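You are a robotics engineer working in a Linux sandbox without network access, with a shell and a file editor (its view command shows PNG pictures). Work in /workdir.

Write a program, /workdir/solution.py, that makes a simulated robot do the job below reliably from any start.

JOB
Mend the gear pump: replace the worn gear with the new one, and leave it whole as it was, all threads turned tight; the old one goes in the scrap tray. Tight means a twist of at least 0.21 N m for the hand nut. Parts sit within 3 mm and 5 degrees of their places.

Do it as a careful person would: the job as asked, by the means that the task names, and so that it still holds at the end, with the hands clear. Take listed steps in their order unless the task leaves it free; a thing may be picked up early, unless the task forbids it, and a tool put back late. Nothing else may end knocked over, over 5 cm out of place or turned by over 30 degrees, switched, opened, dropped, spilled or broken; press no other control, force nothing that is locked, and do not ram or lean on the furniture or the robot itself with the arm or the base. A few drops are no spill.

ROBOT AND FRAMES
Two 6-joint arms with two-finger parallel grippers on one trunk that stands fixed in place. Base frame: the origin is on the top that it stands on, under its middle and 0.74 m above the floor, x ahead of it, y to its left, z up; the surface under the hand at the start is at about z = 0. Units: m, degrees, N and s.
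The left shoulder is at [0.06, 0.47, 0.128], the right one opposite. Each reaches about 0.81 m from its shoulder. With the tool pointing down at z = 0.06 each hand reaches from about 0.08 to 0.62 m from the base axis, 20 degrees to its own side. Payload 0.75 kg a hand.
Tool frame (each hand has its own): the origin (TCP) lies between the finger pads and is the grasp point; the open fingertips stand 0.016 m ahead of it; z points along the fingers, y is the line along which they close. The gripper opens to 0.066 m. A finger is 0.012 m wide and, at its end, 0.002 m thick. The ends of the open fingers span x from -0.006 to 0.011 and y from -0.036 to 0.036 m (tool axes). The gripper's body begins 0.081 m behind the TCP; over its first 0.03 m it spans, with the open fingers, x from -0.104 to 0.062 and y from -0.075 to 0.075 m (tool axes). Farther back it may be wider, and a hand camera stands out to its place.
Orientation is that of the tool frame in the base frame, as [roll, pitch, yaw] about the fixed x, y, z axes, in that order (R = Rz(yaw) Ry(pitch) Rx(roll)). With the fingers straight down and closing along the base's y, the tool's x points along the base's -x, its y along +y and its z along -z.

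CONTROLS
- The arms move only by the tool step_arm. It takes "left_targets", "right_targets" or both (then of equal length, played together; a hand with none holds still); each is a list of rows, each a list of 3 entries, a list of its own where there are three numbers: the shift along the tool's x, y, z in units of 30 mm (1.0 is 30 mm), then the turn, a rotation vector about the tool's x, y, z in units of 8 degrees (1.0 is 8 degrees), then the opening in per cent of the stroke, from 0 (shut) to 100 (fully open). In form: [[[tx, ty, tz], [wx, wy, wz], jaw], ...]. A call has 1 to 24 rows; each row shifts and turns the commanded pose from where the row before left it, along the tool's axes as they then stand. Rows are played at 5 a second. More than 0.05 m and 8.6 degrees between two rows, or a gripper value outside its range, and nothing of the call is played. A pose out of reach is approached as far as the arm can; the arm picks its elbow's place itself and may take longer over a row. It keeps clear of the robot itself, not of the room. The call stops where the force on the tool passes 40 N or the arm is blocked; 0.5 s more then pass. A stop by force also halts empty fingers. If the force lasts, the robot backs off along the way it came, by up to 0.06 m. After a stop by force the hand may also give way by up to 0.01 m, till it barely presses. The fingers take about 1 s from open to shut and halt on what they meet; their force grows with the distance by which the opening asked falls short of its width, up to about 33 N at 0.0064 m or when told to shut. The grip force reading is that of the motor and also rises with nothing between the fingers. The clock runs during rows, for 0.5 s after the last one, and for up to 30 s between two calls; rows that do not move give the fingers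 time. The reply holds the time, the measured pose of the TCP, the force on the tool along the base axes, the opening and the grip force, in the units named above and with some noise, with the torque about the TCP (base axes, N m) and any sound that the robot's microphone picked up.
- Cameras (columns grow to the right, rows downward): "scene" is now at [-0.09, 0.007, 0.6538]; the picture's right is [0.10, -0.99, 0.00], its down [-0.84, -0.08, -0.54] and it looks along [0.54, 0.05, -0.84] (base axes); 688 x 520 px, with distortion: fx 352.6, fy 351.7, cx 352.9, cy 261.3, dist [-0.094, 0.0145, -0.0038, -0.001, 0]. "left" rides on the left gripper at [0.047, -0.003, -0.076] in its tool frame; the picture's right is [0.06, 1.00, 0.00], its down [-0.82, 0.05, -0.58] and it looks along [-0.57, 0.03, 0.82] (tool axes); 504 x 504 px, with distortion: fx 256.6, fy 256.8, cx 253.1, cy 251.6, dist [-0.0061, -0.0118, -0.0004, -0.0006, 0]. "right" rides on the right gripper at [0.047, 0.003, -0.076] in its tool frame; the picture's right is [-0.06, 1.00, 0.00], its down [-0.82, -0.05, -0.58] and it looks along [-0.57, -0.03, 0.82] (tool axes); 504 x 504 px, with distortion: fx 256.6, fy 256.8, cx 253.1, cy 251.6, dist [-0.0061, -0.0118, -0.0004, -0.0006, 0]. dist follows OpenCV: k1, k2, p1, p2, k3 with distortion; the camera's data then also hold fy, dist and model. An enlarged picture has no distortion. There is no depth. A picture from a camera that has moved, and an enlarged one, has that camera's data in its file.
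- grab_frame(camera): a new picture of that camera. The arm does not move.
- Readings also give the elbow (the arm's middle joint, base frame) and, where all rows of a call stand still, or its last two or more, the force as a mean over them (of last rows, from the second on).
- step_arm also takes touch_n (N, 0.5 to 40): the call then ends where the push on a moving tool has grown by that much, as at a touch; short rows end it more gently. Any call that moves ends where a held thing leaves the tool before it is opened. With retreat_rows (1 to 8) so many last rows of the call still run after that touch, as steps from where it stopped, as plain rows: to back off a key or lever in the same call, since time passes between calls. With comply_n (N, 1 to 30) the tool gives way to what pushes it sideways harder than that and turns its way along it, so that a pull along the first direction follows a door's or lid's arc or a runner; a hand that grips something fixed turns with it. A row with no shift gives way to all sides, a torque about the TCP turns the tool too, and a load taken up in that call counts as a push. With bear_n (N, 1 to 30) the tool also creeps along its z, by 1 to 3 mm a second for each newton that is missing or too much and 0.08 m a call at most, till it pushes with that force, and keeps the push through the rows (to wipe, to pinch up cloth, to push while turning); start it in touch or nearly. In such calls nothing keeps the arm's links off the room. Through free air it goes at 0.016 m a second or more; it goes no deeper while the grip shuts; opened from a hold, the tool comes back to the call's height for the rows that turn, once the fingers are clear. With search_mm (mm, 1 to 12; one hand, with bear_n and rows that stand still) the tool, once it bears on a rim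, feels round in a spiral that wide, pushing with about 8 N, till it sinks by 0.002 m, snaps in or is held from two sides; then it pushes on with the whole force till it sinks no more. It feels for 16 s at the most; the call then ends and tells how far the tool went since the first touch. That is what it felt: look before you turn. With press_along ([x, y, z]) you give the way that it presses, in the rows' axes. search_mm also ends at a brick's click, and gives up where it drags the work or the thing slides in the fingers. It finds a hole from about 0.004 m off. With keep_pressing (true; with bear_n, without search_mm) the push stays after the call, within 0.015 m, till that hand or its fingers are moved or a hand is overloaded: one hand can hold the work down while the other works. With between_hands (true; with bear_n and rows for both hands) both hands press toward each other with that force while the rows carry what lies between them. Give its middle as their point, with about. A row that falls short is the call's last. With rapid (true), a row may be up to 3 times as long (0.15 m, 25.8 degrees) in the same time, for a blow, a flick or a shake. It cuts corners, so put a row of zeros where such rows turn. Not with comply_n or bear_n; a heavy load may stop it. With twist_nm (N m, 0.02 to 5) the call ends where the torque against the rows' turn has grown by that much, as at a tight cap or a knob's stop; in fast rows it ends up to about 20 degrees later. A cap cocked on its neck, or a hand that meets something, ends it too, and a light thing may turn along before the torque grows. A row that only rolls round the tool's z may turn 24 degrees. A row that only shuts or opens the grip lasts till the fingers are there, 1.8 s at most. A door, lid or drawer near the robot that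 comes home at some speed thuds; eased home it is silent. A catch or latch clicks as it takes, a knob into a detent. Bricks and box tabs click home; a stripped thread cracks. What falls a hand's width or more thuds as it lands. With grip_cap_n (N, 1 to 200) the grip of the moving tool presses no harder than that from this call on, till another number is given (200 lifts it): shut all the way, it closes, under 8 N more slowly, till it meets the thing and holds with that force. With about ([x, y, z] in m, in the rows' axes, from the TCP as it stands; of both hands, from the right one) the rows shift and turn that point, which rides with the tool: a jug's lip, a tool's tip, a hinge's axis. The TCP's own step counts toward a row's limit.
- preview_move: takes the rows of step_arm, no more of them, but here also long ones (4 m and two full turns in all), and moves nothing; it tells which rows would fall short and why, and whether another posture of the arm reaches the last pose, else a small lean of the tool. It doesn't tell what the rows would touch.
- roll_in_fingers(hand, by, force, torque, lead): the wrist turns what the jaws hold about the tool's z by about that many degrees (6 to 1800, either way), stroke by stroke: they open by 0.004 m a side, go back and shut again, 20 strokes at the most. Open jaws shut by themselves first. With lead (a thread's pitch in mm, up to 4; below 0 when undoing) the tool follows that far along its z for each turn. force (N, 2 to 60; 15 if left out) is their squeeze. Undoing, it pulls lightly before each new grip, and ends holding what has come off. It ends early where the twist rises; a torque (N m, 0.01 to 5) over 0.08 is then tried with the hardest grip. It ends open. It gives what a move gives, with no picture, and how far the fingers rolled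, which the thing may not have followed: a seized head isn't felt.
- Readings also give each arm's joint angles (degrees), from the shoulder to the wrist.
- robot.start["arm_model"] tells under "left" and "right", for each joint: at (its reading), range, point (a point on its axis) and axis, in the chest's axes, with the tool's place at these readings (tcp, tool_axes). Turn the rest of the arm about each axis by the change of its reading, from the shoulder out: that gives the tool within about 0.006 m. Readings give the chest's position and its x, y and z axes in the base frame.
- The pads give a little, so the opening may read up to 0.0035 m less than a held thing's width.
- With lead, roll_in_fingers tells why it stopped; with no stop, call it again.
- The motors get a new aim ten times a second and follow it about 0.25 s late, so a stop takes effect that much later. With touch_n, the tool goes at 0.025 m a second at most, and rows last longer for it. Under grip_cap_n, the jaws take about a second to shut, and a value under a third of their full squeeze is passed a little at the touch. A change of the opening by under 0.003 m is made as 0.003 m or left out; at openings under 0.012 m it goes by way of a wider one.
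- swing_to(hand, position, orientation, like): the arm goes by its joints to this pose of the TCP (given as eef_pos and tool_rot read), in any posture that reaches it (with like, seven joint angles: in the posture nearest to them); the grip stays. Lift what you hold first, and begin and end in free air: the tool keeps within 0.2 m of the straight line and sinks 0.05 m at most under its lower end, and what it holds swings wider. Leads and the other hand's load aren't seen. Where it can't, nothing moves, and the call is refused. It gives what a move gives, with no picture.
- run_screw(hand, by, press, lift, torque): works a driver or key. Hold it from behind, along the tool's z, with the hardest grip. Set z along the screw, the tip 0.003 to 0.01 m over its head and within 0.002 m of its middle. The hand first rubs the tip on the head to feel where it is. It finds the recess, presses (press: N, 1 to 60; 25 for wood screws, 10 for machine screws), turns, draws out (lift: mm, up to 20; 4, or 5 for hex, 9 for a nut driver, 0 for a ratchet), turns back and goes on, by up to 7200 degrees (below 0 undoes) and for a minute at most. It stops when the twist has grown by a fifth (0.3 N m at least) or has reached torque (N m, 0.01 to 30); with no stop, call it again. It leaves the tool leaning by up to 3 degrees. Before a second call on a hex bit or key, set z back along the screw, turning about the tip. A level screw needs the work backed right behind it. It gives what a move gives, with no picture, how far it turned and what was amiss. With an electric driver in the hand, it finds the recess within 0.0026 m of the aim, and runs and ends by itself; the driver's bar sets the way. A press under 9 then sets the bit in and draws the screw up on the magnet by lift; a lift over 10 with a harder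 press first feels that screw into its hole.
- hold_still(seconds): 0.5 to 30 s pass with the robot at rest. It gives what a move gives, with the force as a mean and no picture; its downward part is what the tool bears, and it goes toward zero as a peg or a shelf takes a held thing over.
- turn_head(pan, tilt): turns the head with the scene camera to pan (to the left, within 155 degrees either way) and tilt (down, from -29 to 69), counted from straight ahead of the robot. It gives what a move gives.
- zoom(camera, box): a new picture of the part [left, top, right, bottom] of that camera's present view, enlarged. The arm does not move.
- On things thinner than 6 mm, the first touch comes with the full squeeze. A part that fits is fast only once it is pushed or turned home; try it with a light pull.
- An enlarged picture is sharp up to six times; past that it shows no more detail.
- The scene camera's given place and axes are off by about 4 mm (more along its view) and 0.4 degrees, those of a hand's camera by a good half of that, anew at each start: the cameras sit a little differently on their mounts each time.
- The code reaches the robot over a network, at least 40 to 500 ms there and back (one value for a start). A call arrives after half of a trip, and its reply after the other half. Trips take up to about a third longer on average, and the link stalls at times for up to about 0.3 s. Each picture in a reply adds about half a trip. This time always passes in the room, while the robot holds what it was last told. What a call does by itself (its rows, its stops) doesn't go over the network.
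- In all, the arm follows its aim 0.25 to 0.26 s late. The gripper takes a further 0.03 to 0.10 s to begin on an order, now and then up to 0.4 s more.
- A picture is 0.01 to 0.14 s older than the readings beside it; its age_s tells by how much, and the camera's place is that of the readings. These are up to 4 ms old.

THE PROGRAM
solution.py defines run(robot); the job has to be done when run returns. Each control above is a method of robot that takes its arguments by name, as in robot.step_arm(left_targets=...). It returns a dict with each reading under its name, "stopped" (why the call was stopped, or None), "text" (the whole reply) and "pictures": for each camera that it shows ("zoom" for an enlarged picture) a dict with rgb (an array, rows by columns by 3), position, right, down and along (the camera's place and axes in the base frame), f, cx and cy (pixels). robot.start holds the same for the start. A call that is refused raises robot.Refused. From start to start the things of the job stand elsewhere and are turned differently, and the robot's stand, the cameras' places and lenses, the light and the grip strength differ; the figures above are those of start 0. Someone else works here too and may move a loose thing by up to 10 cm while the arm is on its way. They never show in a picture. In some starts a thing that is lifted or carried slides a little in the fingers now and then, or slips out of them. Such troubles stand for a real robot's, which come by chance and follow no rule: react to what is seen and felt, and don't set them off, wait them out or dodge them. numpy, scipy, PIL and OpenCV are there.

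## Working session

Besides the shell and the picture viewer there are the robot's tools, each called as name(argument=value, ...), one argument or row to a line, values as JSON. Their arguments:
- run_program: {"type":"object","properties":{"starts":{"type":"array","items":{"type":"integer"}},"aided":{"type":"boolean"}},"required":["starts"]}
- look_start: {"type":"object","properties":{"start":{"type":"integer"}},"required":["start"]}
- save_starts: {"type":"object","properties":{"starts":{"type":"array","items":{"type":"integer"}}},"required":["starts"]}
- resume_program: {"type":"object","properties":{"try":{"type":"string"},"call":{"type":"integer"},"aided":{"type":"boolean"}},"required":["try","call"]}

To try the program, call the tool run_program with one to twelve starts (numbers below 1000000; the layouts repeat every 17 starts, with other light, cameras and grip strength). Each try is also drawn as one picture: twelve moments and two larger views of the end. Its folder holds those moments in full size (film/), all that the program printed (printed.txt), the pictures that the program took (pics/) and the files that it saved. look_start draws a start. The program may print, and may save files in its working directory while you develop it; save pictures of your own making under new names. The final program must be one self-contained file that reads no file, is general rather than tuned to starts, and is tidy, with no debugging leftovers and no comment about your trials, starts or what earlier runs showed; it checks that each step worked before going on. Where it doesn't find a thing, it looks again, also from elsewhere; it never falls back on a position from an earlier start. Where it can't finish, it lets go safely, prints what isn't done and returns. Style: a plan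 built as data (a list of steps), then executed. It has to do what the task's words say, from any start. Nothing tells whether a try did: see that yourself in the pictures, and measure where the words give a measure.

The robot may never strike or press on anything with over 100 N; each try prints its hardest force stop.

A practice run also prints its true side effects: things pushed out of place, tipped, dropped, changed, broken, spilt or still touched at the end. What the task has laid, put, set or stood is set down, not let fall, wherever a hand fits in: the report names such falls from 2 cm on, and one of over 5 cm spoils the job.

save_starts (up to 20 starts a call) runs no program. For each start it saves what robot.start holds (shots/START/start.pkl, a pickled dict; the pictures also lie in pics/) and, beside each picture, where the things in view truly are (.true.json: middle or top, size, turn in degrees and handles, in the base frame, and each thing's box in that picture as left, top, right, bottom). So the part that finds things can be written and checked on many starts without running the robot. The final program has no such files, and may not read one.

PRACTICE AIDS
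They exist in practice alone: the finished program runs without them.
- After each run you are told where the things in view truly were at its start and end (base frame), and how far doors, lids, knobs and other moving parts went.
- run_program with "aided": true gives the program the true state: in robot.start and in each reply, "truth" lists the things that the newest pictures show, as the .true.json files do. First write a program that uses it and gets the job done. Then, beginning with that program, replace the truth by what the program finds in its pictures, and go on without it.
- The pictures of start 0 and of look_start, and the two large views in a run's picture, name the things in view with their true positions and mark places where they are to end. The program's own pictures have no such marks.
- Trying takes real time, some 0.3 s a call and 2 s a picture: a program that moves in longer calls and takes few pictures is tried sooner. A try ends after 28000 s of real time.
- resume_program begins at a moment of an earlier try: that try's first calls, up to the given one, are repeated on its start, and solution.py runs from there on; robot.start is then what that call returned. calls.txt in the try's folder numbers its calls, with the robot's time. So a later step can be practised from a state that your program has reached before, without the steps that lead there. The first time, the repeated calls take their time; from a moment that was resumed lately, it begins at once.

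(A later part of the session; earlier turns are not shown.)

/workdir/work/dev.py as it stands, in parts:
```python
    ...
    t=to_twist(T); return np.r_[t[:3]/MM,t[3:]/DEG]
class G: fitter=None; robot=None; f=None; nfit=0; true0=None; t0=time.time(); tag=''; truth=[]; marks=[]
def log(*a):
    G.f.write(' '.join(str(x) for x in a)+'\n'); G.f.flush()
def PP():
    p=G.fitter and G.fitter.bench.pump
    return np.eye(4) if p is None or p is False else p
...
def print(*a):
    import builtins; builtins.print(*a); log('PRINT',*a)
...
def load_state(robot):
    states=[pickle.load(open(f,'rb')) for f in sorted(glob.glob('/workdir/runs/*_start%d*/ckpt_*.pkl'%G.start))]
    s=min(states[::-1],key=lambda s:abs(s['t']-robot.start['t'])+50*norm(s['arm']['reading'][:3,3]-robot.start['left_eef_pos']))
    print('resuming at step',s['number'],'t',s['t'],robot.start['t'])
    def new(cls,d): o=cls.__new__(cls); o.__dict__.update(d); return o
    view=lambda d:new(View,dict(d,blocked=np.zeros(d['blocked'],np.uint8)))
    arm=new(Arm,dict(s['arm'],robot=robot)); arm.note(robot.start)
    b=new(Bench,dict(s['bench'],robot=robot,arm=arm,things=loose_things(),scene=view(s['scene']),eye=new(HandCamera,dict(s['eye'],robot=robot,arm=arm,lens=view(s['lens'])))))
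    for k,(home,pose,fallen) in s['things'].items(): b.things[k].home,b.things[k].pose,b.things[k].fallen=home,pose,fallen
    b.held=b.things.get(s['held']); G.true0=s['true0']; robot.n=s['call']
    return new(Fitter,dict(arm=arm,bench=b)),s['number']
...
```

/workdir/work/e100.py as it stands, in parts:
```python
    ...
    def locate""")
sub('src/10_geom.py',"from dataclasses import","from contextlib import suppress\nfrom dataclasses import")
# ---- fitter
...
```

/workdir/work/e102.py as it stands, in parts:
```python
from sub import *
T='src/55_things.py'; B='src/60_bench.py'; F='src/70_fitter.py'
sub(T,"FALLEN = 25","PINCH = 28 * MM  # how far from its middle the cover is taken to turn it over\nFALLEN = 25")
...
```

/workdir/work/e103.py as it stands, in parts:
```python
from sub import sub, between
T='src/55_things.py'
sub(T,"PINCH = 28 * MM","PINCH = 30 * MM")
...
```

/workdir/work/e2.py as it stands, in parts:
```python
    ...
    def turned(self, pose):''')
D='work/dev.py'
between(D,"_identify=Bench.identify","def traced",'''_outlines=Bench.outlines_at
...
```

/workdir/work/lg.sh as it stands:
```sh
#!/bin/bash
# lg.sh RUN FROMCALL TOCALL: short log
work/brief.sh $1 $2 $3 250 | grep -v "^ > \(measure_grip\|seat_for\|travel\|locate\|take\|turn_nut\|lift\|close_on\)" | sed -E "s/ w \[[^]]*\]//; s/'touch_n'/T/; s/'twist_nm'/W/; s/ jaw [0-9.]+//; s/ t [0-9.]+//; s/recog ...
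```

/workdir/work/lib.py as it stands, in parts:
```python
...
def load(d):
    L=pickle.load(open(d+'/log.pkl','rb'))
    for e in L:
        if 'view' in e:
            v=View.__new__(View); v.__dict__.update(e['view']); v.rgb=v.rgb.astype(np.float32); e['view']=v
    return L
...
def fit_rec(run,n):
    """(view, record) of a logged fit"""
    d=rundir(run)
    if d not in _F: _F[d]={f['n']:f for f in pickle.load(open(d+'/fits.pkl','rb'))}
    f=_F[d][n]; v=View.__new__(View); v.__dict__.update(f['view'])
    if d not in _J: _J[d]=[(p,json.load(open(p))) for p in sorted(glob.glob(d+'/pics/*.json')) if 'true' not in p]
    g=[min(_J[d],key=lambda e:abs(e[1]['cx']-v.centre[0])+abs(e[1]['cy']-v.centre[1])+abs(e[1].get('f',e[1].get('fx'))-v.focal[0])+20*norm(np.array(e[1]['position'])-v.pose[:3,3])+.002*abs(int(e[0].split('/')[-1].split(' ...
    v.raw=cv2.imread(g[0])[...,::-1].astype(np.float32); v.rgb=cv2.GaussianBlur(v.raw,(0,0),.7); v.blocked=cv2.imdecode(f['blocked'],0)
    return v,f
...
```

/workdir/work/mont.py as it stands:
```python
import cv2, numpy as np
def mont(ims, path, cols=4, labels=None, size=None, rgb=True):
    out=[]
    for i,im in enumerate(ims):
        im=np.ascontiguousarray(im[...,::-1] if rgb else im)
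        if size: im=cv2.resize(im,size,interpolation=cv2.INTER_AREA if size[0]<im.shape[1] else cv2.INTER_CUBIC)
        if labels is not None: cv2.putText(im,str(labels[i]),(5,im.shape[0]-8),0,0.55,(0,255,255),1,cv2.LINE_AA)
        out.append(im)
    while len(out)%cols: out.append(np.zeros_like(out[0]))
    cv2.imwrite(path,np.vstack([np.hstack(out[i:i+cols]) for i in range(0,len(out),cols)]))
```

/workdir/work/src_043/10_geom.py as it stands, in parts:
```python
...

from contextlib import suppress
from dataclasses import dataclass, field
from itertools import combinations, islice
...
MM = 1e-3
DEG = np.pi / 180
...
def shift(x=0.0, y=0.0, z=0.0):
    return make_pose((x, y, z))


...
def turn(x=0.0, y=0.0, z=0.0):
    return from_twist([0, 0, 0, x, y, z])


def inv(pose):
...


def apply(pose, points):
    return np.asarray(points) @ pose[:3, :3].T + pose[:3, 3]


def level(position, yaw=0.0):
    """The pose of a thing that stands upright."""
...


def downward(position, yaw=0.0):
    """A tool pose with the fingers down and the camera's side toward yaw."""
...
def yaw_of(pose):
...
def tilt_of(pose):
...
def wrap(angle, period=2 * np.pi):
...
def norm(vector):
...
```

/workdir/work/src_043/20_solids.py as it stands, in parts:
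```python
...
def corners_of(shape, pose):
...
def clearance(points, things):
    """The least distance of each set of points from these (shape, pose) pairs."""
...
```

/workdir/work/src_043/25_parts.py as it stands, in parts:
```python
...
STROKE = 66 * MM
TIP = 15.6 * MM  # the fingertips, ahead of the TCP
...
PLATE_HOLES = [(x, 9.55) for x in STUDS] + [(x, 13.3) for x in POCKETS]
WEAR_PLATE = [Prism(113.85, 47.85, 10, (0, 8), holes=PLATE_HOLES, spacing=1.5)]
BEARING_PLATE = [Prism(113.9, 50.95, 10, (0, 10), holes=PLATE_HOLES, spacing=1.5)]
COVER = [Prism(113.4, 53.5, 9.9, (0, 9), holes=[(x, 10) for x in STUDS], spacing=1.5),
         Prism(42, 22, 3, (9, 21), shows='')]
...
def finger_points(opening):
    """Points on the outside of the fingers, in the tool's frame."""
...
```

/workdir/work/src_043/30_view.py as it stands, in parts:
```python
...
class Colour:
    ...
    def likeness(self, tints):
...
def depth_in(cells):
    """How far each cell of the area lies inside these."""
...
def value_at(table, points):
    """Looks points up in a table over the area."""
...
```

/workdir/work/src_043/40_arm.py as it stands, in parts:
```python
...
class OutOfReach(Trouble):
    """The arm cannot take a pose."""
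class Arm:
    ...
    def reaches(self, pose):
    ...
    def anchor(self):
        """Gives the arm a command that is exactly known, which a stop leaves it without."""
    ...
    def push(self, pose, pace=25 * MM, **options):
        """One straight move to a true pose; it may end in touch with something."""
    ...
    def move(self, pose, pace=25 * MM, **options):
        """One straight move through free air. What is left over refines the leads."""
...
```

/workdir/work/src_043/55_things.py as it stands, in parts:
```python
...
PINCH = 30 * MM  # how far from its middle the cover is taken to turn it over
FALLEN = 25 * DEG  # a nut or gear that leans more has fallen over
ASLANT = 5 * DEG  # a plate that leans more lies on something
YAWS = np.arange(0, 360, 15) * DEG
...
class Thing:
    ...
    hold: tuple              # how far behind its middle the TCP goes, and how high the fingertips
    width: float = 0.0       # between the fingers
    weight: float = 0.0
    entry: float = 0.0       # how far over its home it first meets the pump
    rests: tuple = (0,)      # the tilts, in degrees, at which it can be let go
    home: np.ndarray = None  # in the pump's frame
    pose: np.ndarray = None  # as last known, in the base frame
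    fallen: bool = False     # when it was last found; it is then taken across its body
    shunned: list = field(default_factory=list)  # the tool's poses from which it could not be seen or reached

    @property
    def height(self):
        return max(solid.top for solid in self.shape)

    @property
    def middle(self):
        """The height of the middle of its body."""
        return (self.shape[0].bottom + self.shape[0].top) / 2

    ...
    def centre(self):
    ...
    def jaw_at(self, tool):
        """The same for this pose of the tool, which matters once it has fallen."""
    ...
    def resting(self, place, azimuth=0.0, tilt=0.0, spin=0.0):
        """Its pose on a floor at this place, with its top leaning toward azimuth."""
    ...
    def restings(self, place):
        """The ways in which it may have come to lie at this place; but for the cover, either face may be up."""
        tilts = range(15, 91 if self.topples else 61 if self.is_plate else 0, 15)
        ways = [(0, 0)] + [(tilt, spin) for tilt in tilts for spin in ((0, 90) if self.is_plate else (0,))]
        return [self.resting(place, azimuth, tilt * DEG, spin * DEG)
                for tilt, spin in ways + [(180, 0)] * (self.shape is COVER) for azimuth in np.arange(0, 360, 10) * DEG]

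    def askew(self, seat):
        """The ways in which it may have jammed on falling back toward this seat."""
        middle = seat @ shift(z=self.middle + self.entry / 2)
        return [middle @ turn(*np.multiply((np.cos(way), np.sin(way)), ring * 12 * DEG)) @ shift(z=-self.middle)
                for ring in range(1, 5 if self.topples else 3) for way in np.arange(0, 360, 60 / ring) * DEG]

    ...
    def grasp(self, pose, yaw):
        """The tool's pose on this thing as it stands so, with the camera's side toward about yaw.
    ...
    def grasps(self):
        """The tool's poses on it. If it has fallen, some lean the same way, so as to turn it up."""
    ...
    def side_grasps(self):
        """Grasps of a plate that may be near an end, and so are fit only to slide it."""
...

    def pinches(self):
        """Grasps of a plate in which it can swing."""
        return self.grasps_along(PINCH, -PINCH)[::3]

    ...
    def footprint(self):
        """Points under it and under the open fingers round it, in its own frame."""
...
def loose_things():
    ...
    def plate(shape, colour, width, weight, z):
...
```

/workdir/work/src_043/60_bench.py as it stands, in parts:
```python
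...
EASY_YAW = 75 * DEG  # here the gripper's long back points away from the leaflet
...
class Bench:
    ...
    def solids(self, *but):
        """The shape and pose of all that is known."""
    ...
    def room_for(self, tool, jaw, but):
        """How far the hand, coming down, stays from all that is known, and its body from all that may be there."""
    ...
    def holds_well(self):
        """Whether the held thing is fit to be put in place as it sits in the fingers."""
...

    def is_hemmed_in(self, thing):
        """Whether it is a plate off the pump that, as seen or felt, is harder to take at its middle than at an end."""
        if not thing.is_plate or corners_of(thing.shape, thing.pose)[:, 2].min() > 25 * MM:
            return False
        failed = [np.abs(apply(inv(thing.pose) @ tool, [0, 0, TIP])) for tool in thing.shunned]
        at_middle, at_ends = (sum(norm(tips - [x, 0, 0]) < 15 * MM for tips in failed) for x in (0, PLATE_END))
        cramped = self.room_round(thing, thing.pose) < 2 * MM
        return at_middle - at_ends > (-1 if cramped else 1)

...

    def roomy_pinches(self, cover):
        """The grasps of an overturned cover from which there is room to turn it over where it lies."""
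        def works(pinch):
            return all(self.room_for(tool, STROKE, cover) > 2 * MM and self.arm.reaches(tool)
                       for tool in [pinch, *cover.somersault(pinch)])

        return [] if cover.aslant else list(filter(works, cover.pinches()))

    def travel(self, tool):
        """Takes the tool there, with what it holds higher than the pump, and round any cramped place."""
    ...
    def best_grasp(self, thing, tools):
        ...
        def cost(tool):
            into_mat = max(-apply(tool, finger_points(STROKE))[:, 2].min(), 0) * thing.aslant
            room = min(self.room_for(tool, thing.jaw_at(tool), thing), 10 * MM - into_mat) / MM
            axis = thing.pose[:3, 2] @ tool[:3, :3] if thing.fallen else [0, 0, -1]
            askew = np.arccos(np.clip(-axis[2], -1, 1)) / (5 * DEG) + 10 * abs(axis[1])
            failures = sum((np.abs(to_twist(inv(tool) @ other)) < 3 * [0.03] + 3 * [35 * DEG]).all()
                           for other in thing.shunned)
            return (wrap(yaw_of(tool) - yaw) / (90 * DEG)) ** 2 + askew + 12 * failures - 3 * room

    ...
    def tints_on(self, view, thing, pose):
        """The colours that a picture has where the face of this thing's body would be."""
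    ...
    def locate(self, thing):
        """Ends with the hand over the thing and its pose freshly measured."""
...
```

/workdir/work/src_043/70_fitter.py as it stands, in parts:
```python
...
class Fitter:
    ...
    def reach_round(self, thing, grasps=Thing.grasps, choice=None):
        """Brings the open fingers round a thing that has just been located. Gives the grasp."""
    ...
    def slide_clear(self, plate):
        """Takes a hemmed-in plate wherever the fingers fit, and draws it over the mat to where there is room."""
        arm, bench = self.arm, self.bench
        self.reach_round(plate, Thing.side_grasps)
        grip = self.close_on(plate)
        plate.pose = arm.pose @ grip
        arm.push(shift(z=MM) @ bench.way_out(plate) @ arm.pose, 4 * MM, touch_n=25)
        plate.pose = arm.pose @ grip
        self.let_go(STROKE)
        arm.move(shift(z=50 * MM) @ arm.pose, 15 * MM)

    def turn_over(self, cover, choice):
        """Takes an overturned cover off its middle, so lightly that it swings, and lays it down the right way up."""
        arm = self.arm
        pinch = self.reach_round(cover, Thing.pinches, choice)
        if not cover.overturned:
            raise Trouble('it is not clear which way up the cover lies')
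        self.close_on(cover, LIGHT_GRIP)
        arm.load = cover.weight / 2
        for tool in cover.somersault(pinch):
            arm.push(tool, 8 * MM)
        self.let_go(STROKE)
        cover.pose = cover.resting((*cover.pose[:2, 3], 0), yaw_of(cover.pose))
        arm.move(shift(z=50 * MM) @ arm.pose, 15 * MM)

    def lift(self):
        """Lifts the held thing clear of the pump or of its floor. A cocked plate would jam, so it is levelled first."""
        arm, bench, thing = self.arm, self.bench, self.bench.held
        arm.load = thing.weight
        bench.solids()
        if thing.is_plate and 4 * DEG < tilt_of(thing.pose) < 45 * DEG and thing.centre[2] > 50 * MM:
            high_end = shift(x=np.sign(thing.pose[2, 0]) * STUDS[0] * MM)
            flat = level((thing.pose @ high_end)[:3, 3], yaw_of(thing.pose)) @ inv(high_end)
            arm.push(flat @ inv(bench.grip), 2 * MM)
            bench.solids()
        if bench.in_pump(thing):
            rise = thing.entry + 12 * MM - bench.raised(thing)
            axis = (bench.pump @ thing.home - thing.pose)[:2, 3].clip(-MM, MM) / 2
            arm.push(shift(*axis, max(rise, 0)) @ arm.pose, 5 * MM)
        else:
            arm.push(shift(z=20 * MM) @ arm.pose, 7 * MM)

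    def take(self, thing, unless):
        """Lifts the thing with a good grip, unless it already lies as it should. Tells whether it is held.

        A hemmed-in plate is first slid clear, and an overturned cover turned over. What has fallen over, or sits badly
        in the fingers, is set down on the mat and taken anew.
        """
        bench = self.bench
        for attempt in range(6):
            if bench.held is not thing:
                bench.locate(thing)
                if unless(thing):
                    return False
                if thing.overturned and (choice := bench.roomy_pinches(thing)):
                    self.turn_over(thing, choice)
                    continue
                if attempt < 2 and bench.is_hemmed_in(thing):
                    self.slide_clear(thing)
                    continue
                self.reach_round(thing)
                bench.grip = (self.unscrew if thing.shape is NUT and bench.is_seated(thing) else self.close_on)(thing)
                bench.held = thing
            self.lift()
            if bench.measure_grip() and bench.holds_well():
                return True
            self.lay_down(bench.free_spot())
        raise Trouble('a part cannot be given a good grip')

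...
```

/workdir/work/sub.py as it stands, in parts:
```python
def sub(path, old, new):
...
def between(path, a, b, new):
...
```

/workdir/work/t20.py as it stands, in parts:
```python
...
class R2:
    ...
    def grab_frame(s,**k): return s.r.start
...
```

```bash
cd /workdir && cat > work/e104.py <<'EOF'
from sub import sub, between
T='src/55_things.py'; B='src/60_bench.py'; F='src/70_fitter.py'
sub('src/10_geom.py',"from contextlib import suppress\n","from collections import Counter\nfrom contextlib import suppress\n")
sub(T,"FALLEN = 25 * DEG","NARROW = 14 * MM  # the opening with which a plate is shoved\nFALLEN = 25 * DEG")
sub(T,"""could not be seen or reached
""","""could not be seen or reached
    tried: Counter = field(default_factory=Counter)  # the means used on it since it was last well in hand
""")
between(T,'        tilts = range(15, 91 if self.topples','    def askew','''        ways = [(0, 0)] + [(180, 0)] * (self.shape is COVER)
        if self.is_plate:
            ways += [(tilt, 0) for tilt in range(15, 61, 15)]
        if self.is_plate or self.topples:
            ways += [(tilt, 90 * self.is_plate) for tilt in range(15, 91, 15)]
        return [self.resting(place, azimuth, tilt * DEG, spin * DEG)
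                for tilt, spin in ways for azimuth in np.arange(0, 360, 10) * DEG]

''')
sub(T,'''    def pinches(self):''','''    def shoves(self):
        """The tool's poses behind each side of a plate, from which it can be pushed along the tool's x."""
        corners, tools = corners_of(self.shape[:1], self.pose), []
        for yaw in yaw_of(self.pose) + YAWS[::6]:
            out = apply(inv(level(self.centre, yaw)), corners)[:, 0]
            height = max(corners[out > out.max() - 3 * MM, 2].mean() - 8 * MM, 3.5 * MM)
            place = level((*self.centre[:2], height + TIP), yaw) @ shift(x=out.max() + 18 * MM)
            tools += [place @ downward((0, 0, 0), way) @ shift(x=-4 * MM) for way in (0, np.pi)]
        return tools

    def pinches(self):''')
between(B,'    def is_hemmed_in(self, thing):','    def roomy_pinches','''    def room_on(self, thing, tool, jaw):
        """The room for the hand at a thing; fingers that lean with a plate may also meet the mat."""
        over_mat = 2 * (apply(tool, finger_points(jaw))[:, 2].min() + MM)
        return min(self.room_for(tool, jaw, thing), over_mat if thing.aslant else np.inf)

    def means_for(self, plate):
        """Whether a plate is best lifted, slid or shoved, going by the room for the hand and by what was tried."""
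        def cost(means, drawback, tools, jaw):
            room = max((self.room_on(plate, tool, jaw) for tool in tools if self.arm.reaches(tool)), default=-1)
            return drawback + 12 * plate.tried[means] - 6 * min(room / MM, 4)

        if corners_of(plate.shape, plate.pose)[:, 2].min() > 25 * MM:
            return 'lift'
        return min([('lift', 0, plate.grasps(), STROKE), ('slide', 15, plate.side_grasps(), STROKE),
                    ('shove', 30, plate.shoves(), NARROW)], key=lambda option: cost(*option))[0]

    def worth_of(self, slide, plate, tool, jaw):
        """How freely a plate and the hand make this slide over the mat, and how much room it then has."""
        steps = [shift(*slide * part) for part in np.linspace(0.2, 1, 5)]
        passing = min(min(clearance(corners_of(plate.shape, step @ plate.pose), self.solids(plate)),
                          self.room_for(step @ tool, jaw, plate)) for step in steps)
        pose = plate.resting((*(plate.centre + slide)[:2], 0), yaw_of(plate.pose))
        rooms = (max(self.room_for(plate.grasp(pose, yaw_of(pose) + yaw), STROKE, plate) for yaw in (0, np.pi)),
                 value_at(depth_in(self.ever_bare), apply(pose, plate.footprint())).min())
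        return 5 * min(passing, 3 * MM) + np.minimum(rooms, 10 * MM) @ [1, 0.5] - 0.05 * norm(slide)

    def way_out(self, plate):
        """The best slide for a hemmed-in plate, as the hand now grips it."""
        slides = [apply(turn(z=yaw), [length * MM, 0, 0]) for length in (20, 35, 55, 80)
                  for yaw in yaw_of(plate.pose) + YAWS[::2]]
        return max(slides, key=lambda slide: self.worth_of(slide, plate, self.arm.pose, STROKE))

    def best_shove(self, plate):
        """The tool's pose and its slide that best free a plate. One that stands steeply is pushed over."""
        def worth(tool, slide):
            across = abs(plate.pose[:3, 2] @ slide) / norm(slide)
            repeats = sum(norm((tool - other)[:3, 3]) < 15 * MM for other in plate.shunned)
            return (self.worth_of(slide, plate, tool, NARROW) + 5 * min(self.room_for(tool, NARROW, plate), 3 * MM)
                    + (30 * across ** 4 - 20 * repeats - abs(wrap(yaw_of(tool) - EASY_YAW))) * MM)

        options = [(tool, tool[:3, 0] * np.sign((plate.centre - tool[:3, 3]) @ tool[:3, 0]) * length * MM)
                   for tool in plate.shoves() if self.arm.reaches(tool) for length in (40, 70, 100)]
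        if not options:
            raise OutOfReach('a plate is out of reach')
        return max(options, key=lambda option: worth(*option))

''')
sub(B,"""            into_mat = max(-apply(tool, finger_points(STROKE))[:, 2].min(), 0) * thing.aslant
            room = min(self.room_for(tool, thing.jaw_at(tool), thing), 10 * MM - into_mat) / MM
""","""            room = min(self.room_on(thing, tool, thing.jaw_at(tool)) / MM, 10)
""")
sub(F,"arm.push(shift(z=MM) @ bench.way_out(plate) @ arm.pose, 4 * MM, touch_n=25)","arm.push(shift(z=MM) @ shift(*bench.way_out(plate)) @ arm.pose, 4 * MM, touch_n=25)")
sub(F,'''    def turn_over(self, cover, choice):''','''    def shove(self, plate):
        """Pushes a plate that gives the fingers no hold, so that it slides free or falls flat."""
        arm, bench = self.arm, self.bench
        tool, slide = bench.best_shove(plate)
        plate.shunned.append(tool)
        over = shift(z=corners_of(plate.shape, plate.pose)[:, 2].max() + 25 * MM + TIP - tool[2, 3])
        arm.jaw = NARROW
        bench.travel(over @ tool)
        arm.move(tool, 5 * MM, touch_n=25)
        arm.push(shift(*slide) @ tool, 4 * MM, touch_n=25)
        plate.pose = plate.resting((*(plate.centre + (arm.pose - tool)[:3, 3])[:2], 0), yaw_of(plate.pose))
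        arm.push(shift(*-slide / norm(slide) * 8 * MM) @ arm.pose)
        arm.move(over @ arm.pose, 15 * MM)

    def turn_over(self, cover, choice):''')
sub(F,'''    def lift(self):''','''    def make_ready(self, plate):
        """Turns over, slides or shoves a plate that is not fit to be lifted as it lies. Tells whether there was need."""
        if plate.overturned and (choice := self.bench.roomy_pinches(plate)):
            self.turn_over(plate, choice)
            return True
        means = self.bench.means_for(plate)
        plate.tried[means] += 1
        if means != 'lift':
            (self.slide_clear if means == 'slide' else self.shove)(plate)
        return means != 'lift'

    def lift(self):''')
between(F,'        A hemmed-in plate is first slid clear, and','                self.reach_round(thing)\n                bench.grip','''        What has fallen over, or sits badly in the fingers, is set down on the mat and taken anew.
        """
        bench = self.bench
        for _ in range(6):
            if bench.held is not thing:
                bench.locate(thing)
                if unless(thing):
                    return False
                if thing.is_plate and self.make_ready(thing):
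                    continue
''')
sub(F,"""bench.holds_well():
                return True""","""bench.holds_well():
                thing.tried.clear()
                return True""")
EOF
work/py work/e104.py && awk 'length>120' src/*.py; grep -n "room_round\|is_hemmed" src/*.py; cat runs/044_start108/calls.txt | sed -n 125,135p; grep -n "left_targets\|^1[23][0-9] " runs/044_start109/calls.txt | sed -n 1,3p
```

```text
        """Turns over, slides or shoves a plate that is not fit to be lifted as it lies. Tells whether there was need."""
125 236.3 s zoom
126 240.2 s step_arm
127 241.0 s swing_to
128 242.2 s step_arm
129 242.2 s grab_frame
130 244.5 s step_arm
131 245.3 s step_arm
132 247.8 s step_arm
133 252.2 s step_arm
134 252.2 s zoom
135 253.1 s zoom
120:120 234.0 s step_arm
121:121 235.6 s step_arm
122:122 237.2 s step_arm
```

```bash
cd /workdir && python3 - <<'EOF'
import sys; sys.path.insert(0,'work')
from sub import sub
sub('src/70_fitter.py',"Turns over, slides or shoves a plate that is not fit to be lifted as it lies. Tells whether there was need.","Turns over, slides or shoves a plate that cannot be lifted as it lies. Tells whether there was need.")
sub('work/dev.py',"glob.glob('/workdir/runs/*_start%d*/ckpt_*.pkl'%G.start)","glob.glob('/workdir/runs/%s_start%d*/ckpt_*.pkl'%(G.resume,G.start))")
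sub('work/dev.py',"class G: ","class G: resume='*'; ")
EOF
cat > work/j15.py <<'EOF'
G.resume='044'
def true_of(name):
    key=name.split()[-1] if 'nut' in name or 'cover' in name else name
    G.robot.grab_frame(camera='scene'); L=[t for t in G.truth if key in t['name']]
    return [(np.round(apply(inv(PP()),t['centre'])/MM).astype(int).tolist(),int(t['yaw']-90),t.get('tilt')) for t in L]
def told(n):
    fn=getattr(Fitter,n)
    def call(self,p,*a):
        name=next(k for k,v in self.bench.things.items() if v is p); c=G.robot.n
        fn(self,p,*a); print('   ',n,name,'c%d'%c,'->',true_of(name))
    setattr(Fitter,n,call)
for n in('shove','slide_clear','turn_over'): told(n)
def job(fitter,first):
    fitter.arm.anchor(); fitter.arm.jaw=0; ATTEMPTS=4
    steps(fitter,first,first+1)
ATTEMPTS=4
EOF
./mk j15
```

```text
2166 solution.py
```

resume_program(
  try="044_start109",
  call=128,
  aided=true,
)

```text
start 109: the program ran to its end; ended at 333 s after 87 calls; force stops 0; side effects: none; picture: runs/045_start109/film.png
truly, at the start (base frame, m): new gear middle [0.187, 0.378, 0.025], turned -165.0 degrees; wear plate middle [0.26, 0.272, 0.052], turned -90.0 degrees; bearing plate middle [0.26, 0.272, 0.061], turned -90.0 degrees; pump cover middle [0.26, 0.272, 0.077], turned -90.0 degrees; hand nut middle [0.26, 0.318, 0.084], turned -90.0 degrees; hand nut middle [0.26, 0.226, 0.084], turned -90.0 degrees; scrap tray top [0.155, 0.102, 0.004], turned -121.0 degrees; stirrer gland middle [0.262, -0.669, 0.077], turned -90.0 degrees; stem thermometer middle [0.2, -0.669, 0.049], turned -90.0 degrees; leaflet middle [0.539, -0.308, 0.133], turned -90.0 degrees; paddle stirrer middle [0.475, -0.765, 0.09], turned -90.0 degrees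; leaflet middle [0.578, 0.197, 0.133], turned -78.0 degrees; scrap tray middle [0.155, 0.102, 0.018], turned -121.0 degrees
truly, at the end (base frame, m): drive gear middle [0.26, 0.287, 0.04], turned -90.0 degrees; new gear middle [0.187, 0.378, 0.025], turned -165.0 degrees; wear plate middle [0.26, 0.272, 0.052], turned -90.0 degrees; bearing plate middle [0.191, 0.259, 0.018], turned -90.0 degrees; pump cover middle [0.166, 0.27, 0.011], turned -91.0 degrees; hand nut middle [0.275, 0.163, 0.009], turned -168.0 degrees; hand nut middle [0.285, 0.092, 0.009], turned -149.0 degrees; worn gear middle [0.26, 0.257, 0.04], turned -72.0 degrees; scrap tray top [0.155, 0.102, 0.004], turned -121.0 degrees; stirrer gland middle [0.262, -0.669, 0.077], turned -90.0 degrees; stem thermometer middle [0.2, -0.669, 0.049], turned -90.0 degrees; thermometer pocket middle [0.138, -0.669, 0.05], turned -90.0 degrees; leaflet middle [0.539, -0.308, 0.133], turned -90.0 degrees; scrap tray middle [0.155, 0.102, 0.018], turned -121.0 degrees; leaflet middle [0.578, 0.197, 0.133], turned -78.0 degrees; paddle stirrer middle [0.475, -0.765, 0.09], turned -90.0 degrees
resuming at step 4 t 226.7 245.9
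lift off the bearing plate: a part is nowhere to be seen
lift off the bearing plate: a part is nowhere to be seen
lift off the bearing plate: a part is nowhere to be seen
lift off the bearing plate: a part is nowhere to be seen
step 4 lift off the bearing plate FAILED call 200 t 332.4 real 102
ckpts real 102
```

resume_program(
  try="044_start114",
  call=101,
  aided=true,
)

```text
start 114: the program ran to its end; ended at 255 s after 21 calls; force stops 0; side effects: pump idler on the floor; picture: runs/046_start114/film.png
truly, at the start (base frame, m): new gear middle [0.122, 0.2, 0.025], turned -38.0 degrees; wear plate middle [0.21, 0.222, 0.052], turned -90.0 degrees; bearing plate middle [0.21, 0.222, 0.061], turned -90.0 degrees; pump cover middle [0.21, 0.222, 0.077], turned -90.0 degrees; hand nut middle [0.21, 0.268, 0.084], turned -90.0 degrees; hand nut middle [0.21, 0.176, 0.084], turned -90.0 degrees; scrap tray top [0.202, 0.021, 0.004], turned -104.0 degrees; leaflet middle [0.489, -0.358, 0.133], turned -90.0 degrees; stirrer gland middle [0.212, -0.719, 0.077], turned -90.0 degrees; leaflet middle [0.511, 0.115, 0.133], turned -76.0 degrees; vacuum sensor middle [0.34, -0.172, 0.026], turned -90.0 degrees; vent plug middle [0.265, -0.168, 0.024], turned -90.0 degrees; hose nozzle middle [0.19, -0.172, 0.024], turned -90.0 degrees; paddle stirrer middle [0.425, -0.815, 0.09], turned -90.0 degrees
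truly, at the end (base frame, m): drive gear middle [0.21, 0.237, 0.04], turned -90.0 degrees; wear plate middle [0.211, 0.222, 0.052], turned -90.0 degrees; bearing plate middle [0.211, 0.222, 0.061], turned -90.0 degrees; pump cover middle [0.129, 0.272, 0.011], turned -84.0 degrees; hand nut middle [0.235, 0.111, 0.009], turned -144.0 degrees; hand nut middle [0.275, 0.346, 0.009], turned -137.0 degrees; scrap tray top [0.202, 0.021, 0.004], turned -104.0 degrees; scrap tray middle [0.202, 0.021, 0.018], turned -104.0 degrees; leaflet middle [0.489, -0.358, 0.133], turned -90.0 degrees; stirrer gland middle [0.212, -0.719, 0.077], turned -90.0 degrees; centring ring middle [0.176, -0.102, 0.007], turned -90.0 degrees; centring ring middle [0.248, -0.102, 0.007], turned -90.0 degrees; leaflet middle [0.511, 0.115, 0.133], turned -76.0 degrees; centring ring middle [0.32, -0.102, 0.007], turned -90.0 degrees; vacuum sensor middle [0.34, -0.172, 0.026], turned -90.0 degrees; vent plug middle [0.265, -0.168, 0.024], turned -90.0 degrees
resuming at step 3 t 193.9 211.2
    shove cover c95 -> [([50, 83, 11], -174, 0)]
ckpts 4@108 real 61
```

resume_program(
  try="044_start108",
  call=128,
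  aided=true,
)

```text
start 108: the program ran to its end; ended at 268 s after 17 calls; force stops 0; side effects: none; picture: runs/047_start108/film.png
truly, at the start (base frame, m): new gear middle [0.346, 0.195, 0.025], turned -98.0 degrees; wear plate middle [0.26, 0.272, 0.052], turned -90.0 degrees; bearing plate middle [0.26, 0.272, 0.061], turned -90.0 degrees; pump cover middle [0.26, 0.272, 0.077], turned -90.0 degrees; hand nut middle [0.26, 0.318, 0.084], turned -90.0 degrees; hand nut middle [0.26, 0.226, 0.084], turned -90.0 degrees; scrap tray top [0.217, 0.099, 0.004], turned -107.0 degrees; stirrer gland middle [0.262, -0.669, 0.077], turned -90.0 degrees; stem thermometer middle [0.2, -0.669, 0.049], turned -90.0 degrees; leaflet middle [0.496, 0.29, 0.133], turned -91.0 degrees; leaflet middle [0.539, -0.308, 0.133], turned -90.0 degrees; scrap tray middle [0.217, 0.099, 0.018], turned -107.0 degrees
truly, at the end (base frame, m): new gear middle [0.346, 0.195, 0.025], turned -98.0 degrees; wear plate middle [0.26, 0.272, 0.052], turned -90.0 degrees; bearing plate middle [0.1, 0.151, 0.005], turned -41.0 degrees; pump cover middle [0.14, 0.267, 0.011], turned -89.0 degrees; hand nut middle [0.245, 0.379, 0.009], turned -165.0 degrees; hand nut middle [0.337, 0.401, 0.009], turned -141.0 degrees; scrap tray top [0.223, 0.095, 0.004], turned -109.0 degrees; scrap tray middle [0.223, 0.095, 0.018], turned -109.0 degrees; centring ring middle [0.226, -0.052, 0.007], turned -90.0 degrees; centring ring middle [0.298, -0.052, 0.007], turned -90.0 degrees; hose nozzle middle [0.24, -0.122, 0.024], turned -90.0 degrees; stirrer gland middle [0.262, -0.669, 0.077], turned -90.0 degrees; stem thermometer middle [0.2, -0.669, 0.049], turned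 -90.0 degrees; vent plug middle [0.315, -0.118, 0.024], turned -90.0 degrees; centring ring middle [0.37, -0.052, 0.007], turned -90.0 degrees; leaflet middle [0.539, -0.308, 0.133], turned -90.0 degrees
resuming at step 4 t 224.0 242.2
    shove bearing plate c122 -> [([-127, 163, 5], -131, 180)]
ckpts 5@131 real 24
```

```bash
cd /workdir && work/lg.sh 045_109 0 150 150 | grep -v "swing" | head -60; grep -n "class Colour" -A32 src/30_view.py; grep -n "def tints_over" -A8 src/30_view.py;  grep -n "def tints" -A14 src/30_view.py | head -30
```

```text
===== 0 resumed
===== 4 lift off the bearing plate
115 rows 7 d [-20.97 74.21 19.16] F [-2.2 0.5 4.2] open 65.6 q5 -44.9 tip [-3.05 1.14 111.19] yaw 0.0 tilt [-0.51 -0.41]
 rec bearing plate False sup 0.70 tilt 1 [-0.74 0.37 57.44]
 TRUE bearing plate [-13. 69. 18.] yaw -180.0 tilt 33 [0.0, 0.037]
 rec bearing plate False sup 0.71 tilt 2 [-0.74 0.39 57.41]
 TRUE bearing plate [-13. 69. 18.] yaw -180.0 tilt 33 [0.0, 0.037]
 > search
120 rows 8 d [-0.59 -3.43 -98.15] F [1.1 -2.6 -6.6] open 65.6 q5 -45.2 tip [1.02 1.09 200.36] yaw 0.2 tilt [0.64 0.6]
121 grab_frame {'camera': 'left'}
123 rows 8 d [93.95 72.95 -6.2] F [-10.1 2.4 -6.4] open 65.6 q5 -68.4 tip [96.55 -63.95 207.21] yaw 0.2 tilt [-0.02 -0.23]
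124 grab_frame {'camera': 'left'}
126 rows 11 d [-195.44 -4.24 5.78] F [-10.2 11.3 -7.6] open 65.6 q5 -42.2 tip [-97.98 -70.33 207.84] yaw -0.1 tilt [-0.25 -0.4]
127 grab_frame {'camera': 'left'}
129 rows 10 d [7.81 -168.93 7.87] F [4.7 -11.2 3.6] open 65.6 q5 -19.6 tip [-100.93 96.2 204.65] yaw 0.0 tilt [0.36 0.09]
130 grab_frame {'camera': 'left'}
132 rows 17 d [261.98 -62.86 -7.82] F [5.2 -1.1 4.1] open 65.6 q5 -83.9 tip [179.76 1.92 207.24] yaw 0.1 tilt [-0.09 -0.36]
133 grab_frame {'camera': 'left'}
PRINT lift off the bearing plate: a part is nowhere to be seen
 > recover
 > let_go
135 {'grip_cap_n': 200} rows 3 d [-0.36 -1.74 -2.9] F [6.2 -0.5 1.8] open 65.6 q5 -83.9 tip [179.56 3.72 208.17] yaw 0.1 tilt [-0.09 -0.36]
136 rows 1 d [-0.17 -1.49 -0.75] F [8.3 -0.1 1.1] open 65.6 q5 -83.9 tip [179.54 4. 208.59] yaw 0.1 tilt [-0.19 -0.46]
137 rows 11 d [-171.75 -1.97 106.79] F [0.8 1.3 6.6] open 65.6 q5 -46.1 tip [-2.24 -3.49 112.34] yaw -0.2 tilt [-0.75 -0.57]
 rec bearing plate False sup 0.71 tilt 1 [-0.58 0.02 57.3]
 TRUE bearing plate [-13. 69. 18.] yaw -180.0 tilt 33 [0.0, 0.037]
 rec bearing plate False sup 0.71 tilt 1 [-0.51 0.01 57.34]
 TRUE bearing plate [-13. 69. 18.] yaw -180.0 tilt 33 [0.0, 0.037]
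 > search
142 rows 8 d [-0.81 -3.34 -97.78] F [1.5 -0.7 -8.8] open 65.6 q5 -45.5 tip [1.33 0.18 198.38] yaw 0.2 tilt [0.46 0.51]
143 grab_frame {'camera': 'left'}
145 rows 8 d [94.02 72.9 -6.4] F [-7.1 1.8 -7.3] open 65.6 q5 -69.5 tip [101.12 -65.59 204.07] yaw 0.1 tilt [-0.01 0.02]
146 grab_frame {'camera': 'left'}
148 rows 11 d [-195.5 -4.02 5.88] F [-9.7 11.3 -8.4] open 65.6 q5 -42.2 tip [-97.45 -70.11 207.48] yaw 0.1 tilt [-0.34 -0.31]
149 grab_frame {'camera': 'left'}
169:class Colour:
170-    warmth: float
171-    green: float
172-    darkest: float
173-    brightest: float
174-    play: float
175-
176-    def likeness(self, tints):
177-        warmth, green, brightness = np.moveaxis(tints, -1, 0)
178-        shade = brightness - np.clip(brightness, self.darkest, self.brightest)
179-        off = ((warmth - self.warmth) ** 2 + 3 * (green - self.green) ** 2) / self.play ** 2 + (shade / 0.15) ** 2
180-        return np.nan_to_num(np.exp(-0.5 * off))
181-
182-
183-MAT = Colour(0, 0, -0.5, 0.5, 0.1)
184-BLACK = Colour(0.28, -0.02, -2.0, -0.35, 0.11)
185-STEEL = Colour(0.33, -0.01, -0.1, 1.2, 0.11)
186-WHITE = Colour(0.31, 0, 0.15, 1.2, 0.11)
187-BRONZE = Colour(0.93, 0.09, -0.2, 0.7, 0.2)
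188-BRASS = Colour(0.56, 0.04, -0.3, 0.8, 0.11)
189-BROWN = Colour(0.65, -0.02, -1.4, -0.4, 0.14)
190-PAPER = Colour(0.33, 0, 0.45, 2, 0.15)
191-RED = Colour(1.12, -0.41, -0.6, 0.3, 0.3)
192-
193-CELL = 3 * MM
194-AREA = np.stack(np.meshgrid(np.arange(-0.09, 0.6, CELL), np.arange(-0.12, 0.63, CELL), indexing='ij'), -1)
195-
196-
197-def tints_over(view, height):
198-    """The colours of the left arm's area, as if all that is seen lay at this height."""
199-    return view.tints(view.pixels_of(np.dstack([AREA, np.full(AREA.shape[:2], height)])))
200-
201-
197:def tints_over(view, height):
198-    """The colours of the left arm's area, as if all that is seen lay at this height."""
199-    return view.tints(view.pixels_of(np.dstack([AREA, np.full(AREA.shape[:2], height)])))
200-
201-
202-def filled(size, corners):
203-    """A table that is true between these corners, given by column and row."""
204-    hull = cv2.convexHull(np.ascontiguousarray(np.rint(corners * 16), np.int32))
205-    return cv2.fillConvexPoly(np.zeros(size, np.uint8), hull, 1, shift=4) > 0
45:    def tints(self, pixels):
46-        """Warmth, greenness and brightness beyond the mat's for a table of pixels; NaN where unseen."""
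47-        red, green, blue = np.moveaxis(np.log(self.colours(pixels) + 4), -1, 0)
48-        tints = np.stack([red - blue, green - (red + blue) / 2, (red + green + blue) / 3], -1)
49-        return np.where(self.shows(pixels)[..., None], tints - self.mat, np.nan)
50-
51-    def slid(self, point, pixels):
52-        """The level shift that moves a point of the camera's frame by so many pixels."""
53-        ray, up = point + np.r_[pixels / self.focal * point[2], 0], self.pose[2, :3]
54-        return shift(*ray * (point @ up) / (ray @ up) - point)
55-
56-    def steps_across(self, pixels, normals, reach):
57-        """Offsets and strengths of the colour steps along each normal."""
58-        offsets = np.arange(-reach - 1, reach + 1.01, 0.5)
59-        strips = self.colours(pixels[:, None] + offsets[:, None] * normals[:, None])
--
197:def tints_over(view, height):
198-    """The colours of the left arm's area, as if all that is seen lay at this height."""
199-    return view.tints(view.pixels_of(np.dstack([AREA, np.full(AREA.shape[:2], height)])))
200-
201-
202-def filled(size, corners):
203-    """A table that is true between these corners, given by column and row."""
204-    hull = cv2.convexHull(np.ascontiguousarray(np.rint(corners * 16), np.int32))
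205-    return cv2.fillConvexPoly(np.zeros(size, np.uint8), hull, 1, shift=4) > 0
206-
207-
208-def covered(points):
209-    """The cells of the area that lie between these points."""
210-    return filled(AREA.shape[:2], ((points[:, :2] - AREA[0, 0]) / CELL)[:, ::-1])
```

```bash
cd /workdir && cat > work/t80.py <<'EOF'
from lib import *
T=loose_things(); nm={'COVER':'cover','BEARING_PLATE':'bearing plate','WEAR_PLATE':'wear plate'}
for d in sorted(glob.glob('/workdir/runs/04[4-7]_*')):
    run=d.split('/')[-1].replace('_start','_'); F=pickle.load(open(d+'/fits.pkl','rb')); seen=set()
    for f in F:
        if f['name'] not in nm: continue
        pose=f['view']['pose']@f['pose']; t=T[nm[f['name']]]
        tr=[x for x in f['truth'] if nm[f['name']].split()[0] in x['name']]
        if not tr or not 15<tr[0].get('tilt',0)<165 or norm(np.array(tr[0]['centre'])-apply(pose,[0,0,t.height/2]))>.007: continue
        if abs(tilt_of(pose)/DEG-tr[0]['tilt'])>6 and abs(180-tilt_of(pose)/DEG-tr[0]['tilt'])>6: continue
        key=(f['name'],tr[0]['tilt']//5)
        if sum(k[0]==key for k in seen)>=3: continue
        seen.add((key,f['n']))
        v,_=fit_rec(run,f['n']); ti=Bench.tints_on(None,v,t,pose)
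        print(run,f['n'],f['name'],tr[0]['tilt'],np.median(ti,0),'like %.2f'%np.percentile(t.colour.likeness(ti),70))
EOF
work/py work/t80.py
```

```text
044_113 68 BEARING_PLATE 30 [1.11 0.1  0.29] like 0.69
044_113 69 BEARING_PLATE 30 [1.08 0.09 0.3 ] like 0.88
044_113 70 BEARING_PLATE 30 [1.08 0.09 0.34] like 0.87
044_114 32 COVER 48 [ 0.18 -0.01 -0.15] like 0.70
044_114 48 COVER 48 [ 0.18 -0.01 -0.15] like 0.70
044_114 50 COVER 48 [ 0.37 -0.01  0.  ] like 0.97
046_114 22 COVER 48 [ 0.18 -0.01 -0.07] like 0.74
```

```bash
cd /workdir && sed -i 's/>\.007: continue/>.02: continue/' work/t80.py && work/py work/t80.py; python3 - <<'EOF'
import cv2,numpy as np
im=cv2.imread('/workdir/runs/044_start109/pics/166_zoom.png')[...,::-1].astype(float); print(im.shape)
def t(p):
    r,g,b=np.log(p+4); return np.array([r-b,g-(r+b)/2,(r+g+b)/3])
h,w=im.shape[:2]
P=lambda x,y:im[int(y/480*h)-2:int(y/480*h)+3,int(x/480*w)-2:int(x/480*w)+3].mean((0,1))
m=t(P(250,380))
for p in [(215,140),(235,160),(250,172)]: print(t(P(*p))-m)
EOF
```

```text
044_109 41 BEARING_PLATE 33 [ 1.2   0.07 -0.37] like 0.31
044_109 42 BEARING_PLATE 33 [ 1.13  0.08 -0.09] like 0.64
044_109 43 BEARING_PLATE 33 [ 1.18  0.07 -0.37] like 0.40
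044_113 68 BEARING_PLATE 30 [1.11 0.1  0.29] like 0.69
044_113 69 BEARING_PLATE 30 [1.08 0.09 0.3 ] like 0.88
044_113 70 BEARING_PLATE 30 [1.08 0.09 0.34] like 0.87
044_114 32 COVER 48 [ 0.18 -0.01 -0.15] like 0.70
044_114 36 COVER 48 [ 0.19 -0.01 -0.15] like 0.84
044_114 48 COVER 48 [ 0.18 -0.01 -0.15] like 0.70
046_114 5 COVER 48 [ 0.2  -0.01 -0.07] like 0.85
046_114 7 COVER 48 [ 0.18 -0.01 -0.07] like 0.78
046_114 11 COVER 48 [ 0.17 -0.01 -0.07] like 0.84
(516, 688, 3)
[-4.47904500e-03  1.87985024e-04 -3.31840407e-01]
[ 1.24636127  0.05197088 -0.71953561]
[ 1.29323479  0.07028935 -0.7174571 ]
```

```bash
cd /workdir && python3 - <<'EOF'
import sys; sys.path.insert(0,'work')
from sub import sub
V='src/30_view.py'
sub(V,"STEEL = Colour(0.33, -0.01, -0.1, 1.2, 0.11)","STEEL = Colour(0.31, -0.01, -0.25, 1.2, 0.11)")
sub(V,"WHITE = Colour(0.31, 0, 0.15, 1.2, 0.11)","WHITE = Colour(0.31, 0, -0.15, 1.2, 0.11)")
sub(V,"BRONZE = Colour(0.93, 0.09, -0.2, 0.7, 0.2)","BRONZE = Colour(1.06, 0.08, -0.8, 0.7, 0.22)")
EOF
./mk j15
```

```text
2166 solution.py
```

resume_program(
  try="044_start109",
  call=128,
  aided=true,
)

```text
start 109: the program ran to its end; ended at 374 s after 78 calls; force stops 0; side effects: none; picture: runs/048_start109/film.png
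truly, at the start (base frame, m): new gear middle [0.187, 0.378, 0.025], turned -165.0 degrees; wear plate middle [0.26, 0.272, 0.052], turned -90.0 degrees; bearing plate middle [0.26, 0.272, 0.061], turned -90.0 degrees; pump cover middle [0.26, 0.272, 0.077], turned -90.0 degrees; hand nut middle [0.26, 0.318, 0.084], turned -90.0 degrees; hand nut middle [0.26, 0.226, 0.084], turned -90.0 degrees; scrap tray top [0.155, 0.102, 0.004], turned -121.0 degrees; stirrer gland middle [0.262, -0.669, 0.077], turned -90.0 degrees; stem thermometer middle [0.2, -0.669, 0.049], turned -90.0 degrees; leaflet middle [0.539, -0.308, 0.133], turned -90.0 degrees; paddle stirrer middle [0.475, -0.765, 0.09], turned -90.0 degrees; leaflet middle [0.578, 0.197, 0.133], turned -78.0 degrees; scrap tray middle [0.155, 0.102, 0.018], turned -121.0 degrees
truly, at the end (base frame, m): drive gear middle [0.26, 0.288, 0.04], turned -90.0 degrees; new gear middle [0.188, 0.385, 0.025], turned -171.0 degrees; wear plate middle [0.26, 0.273, 0.052], turned -90.0 degrees; bearing plate middle [0.062, 0.275, 0.005], turned -89.0 degrees; pump cover middle [0.157, 0.264, 0.011], turned -91.0 degrees; hand nut middle [0.275, 0.163, 0.009], turned -168.0 degrees; hand nut middle [0.285, 0.092, 0.009], turned -149.0 degrees; worn gear middle [0.26, 0.257, 0.04], turned -72.0 degrees; scrap tray top [0.141, 0.073, 0.004], turned -118.0 degrees; scrap tray middle [0.141, 0.073, 0.018], turned -118.0 degrees; stirrer gland middle [0.262, -0.669, 0.077], turned -90.0 degrees; stem thermometer middle [0.2, -0.669, 0.049], turned -90.0 degrees; thermometer pocket middle [0.138, -0.669, 0.05], turned -90.0 degrees; centring ring middle [0.226, -0.052, 0.007], turned -90.0 degrees; leaflet middle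 [0.539, -0.308, 0.133], turned -90.0 degrees; centring ring middle [0.298, -0.052, 0.007], turned -90.0 degrees
resuming at step 4 t 226.7 245.9
    shove bearing plate c121 -> [([17, 77, 18], -180, 32)]
    shove bearing plate c132 -> [([-78, 78, 16], -180, 25)]
lift off the bearing plate: the hand met something
lift off the bearing plate: the fingers did not close on the part
ckpts 5@191 real 137
```

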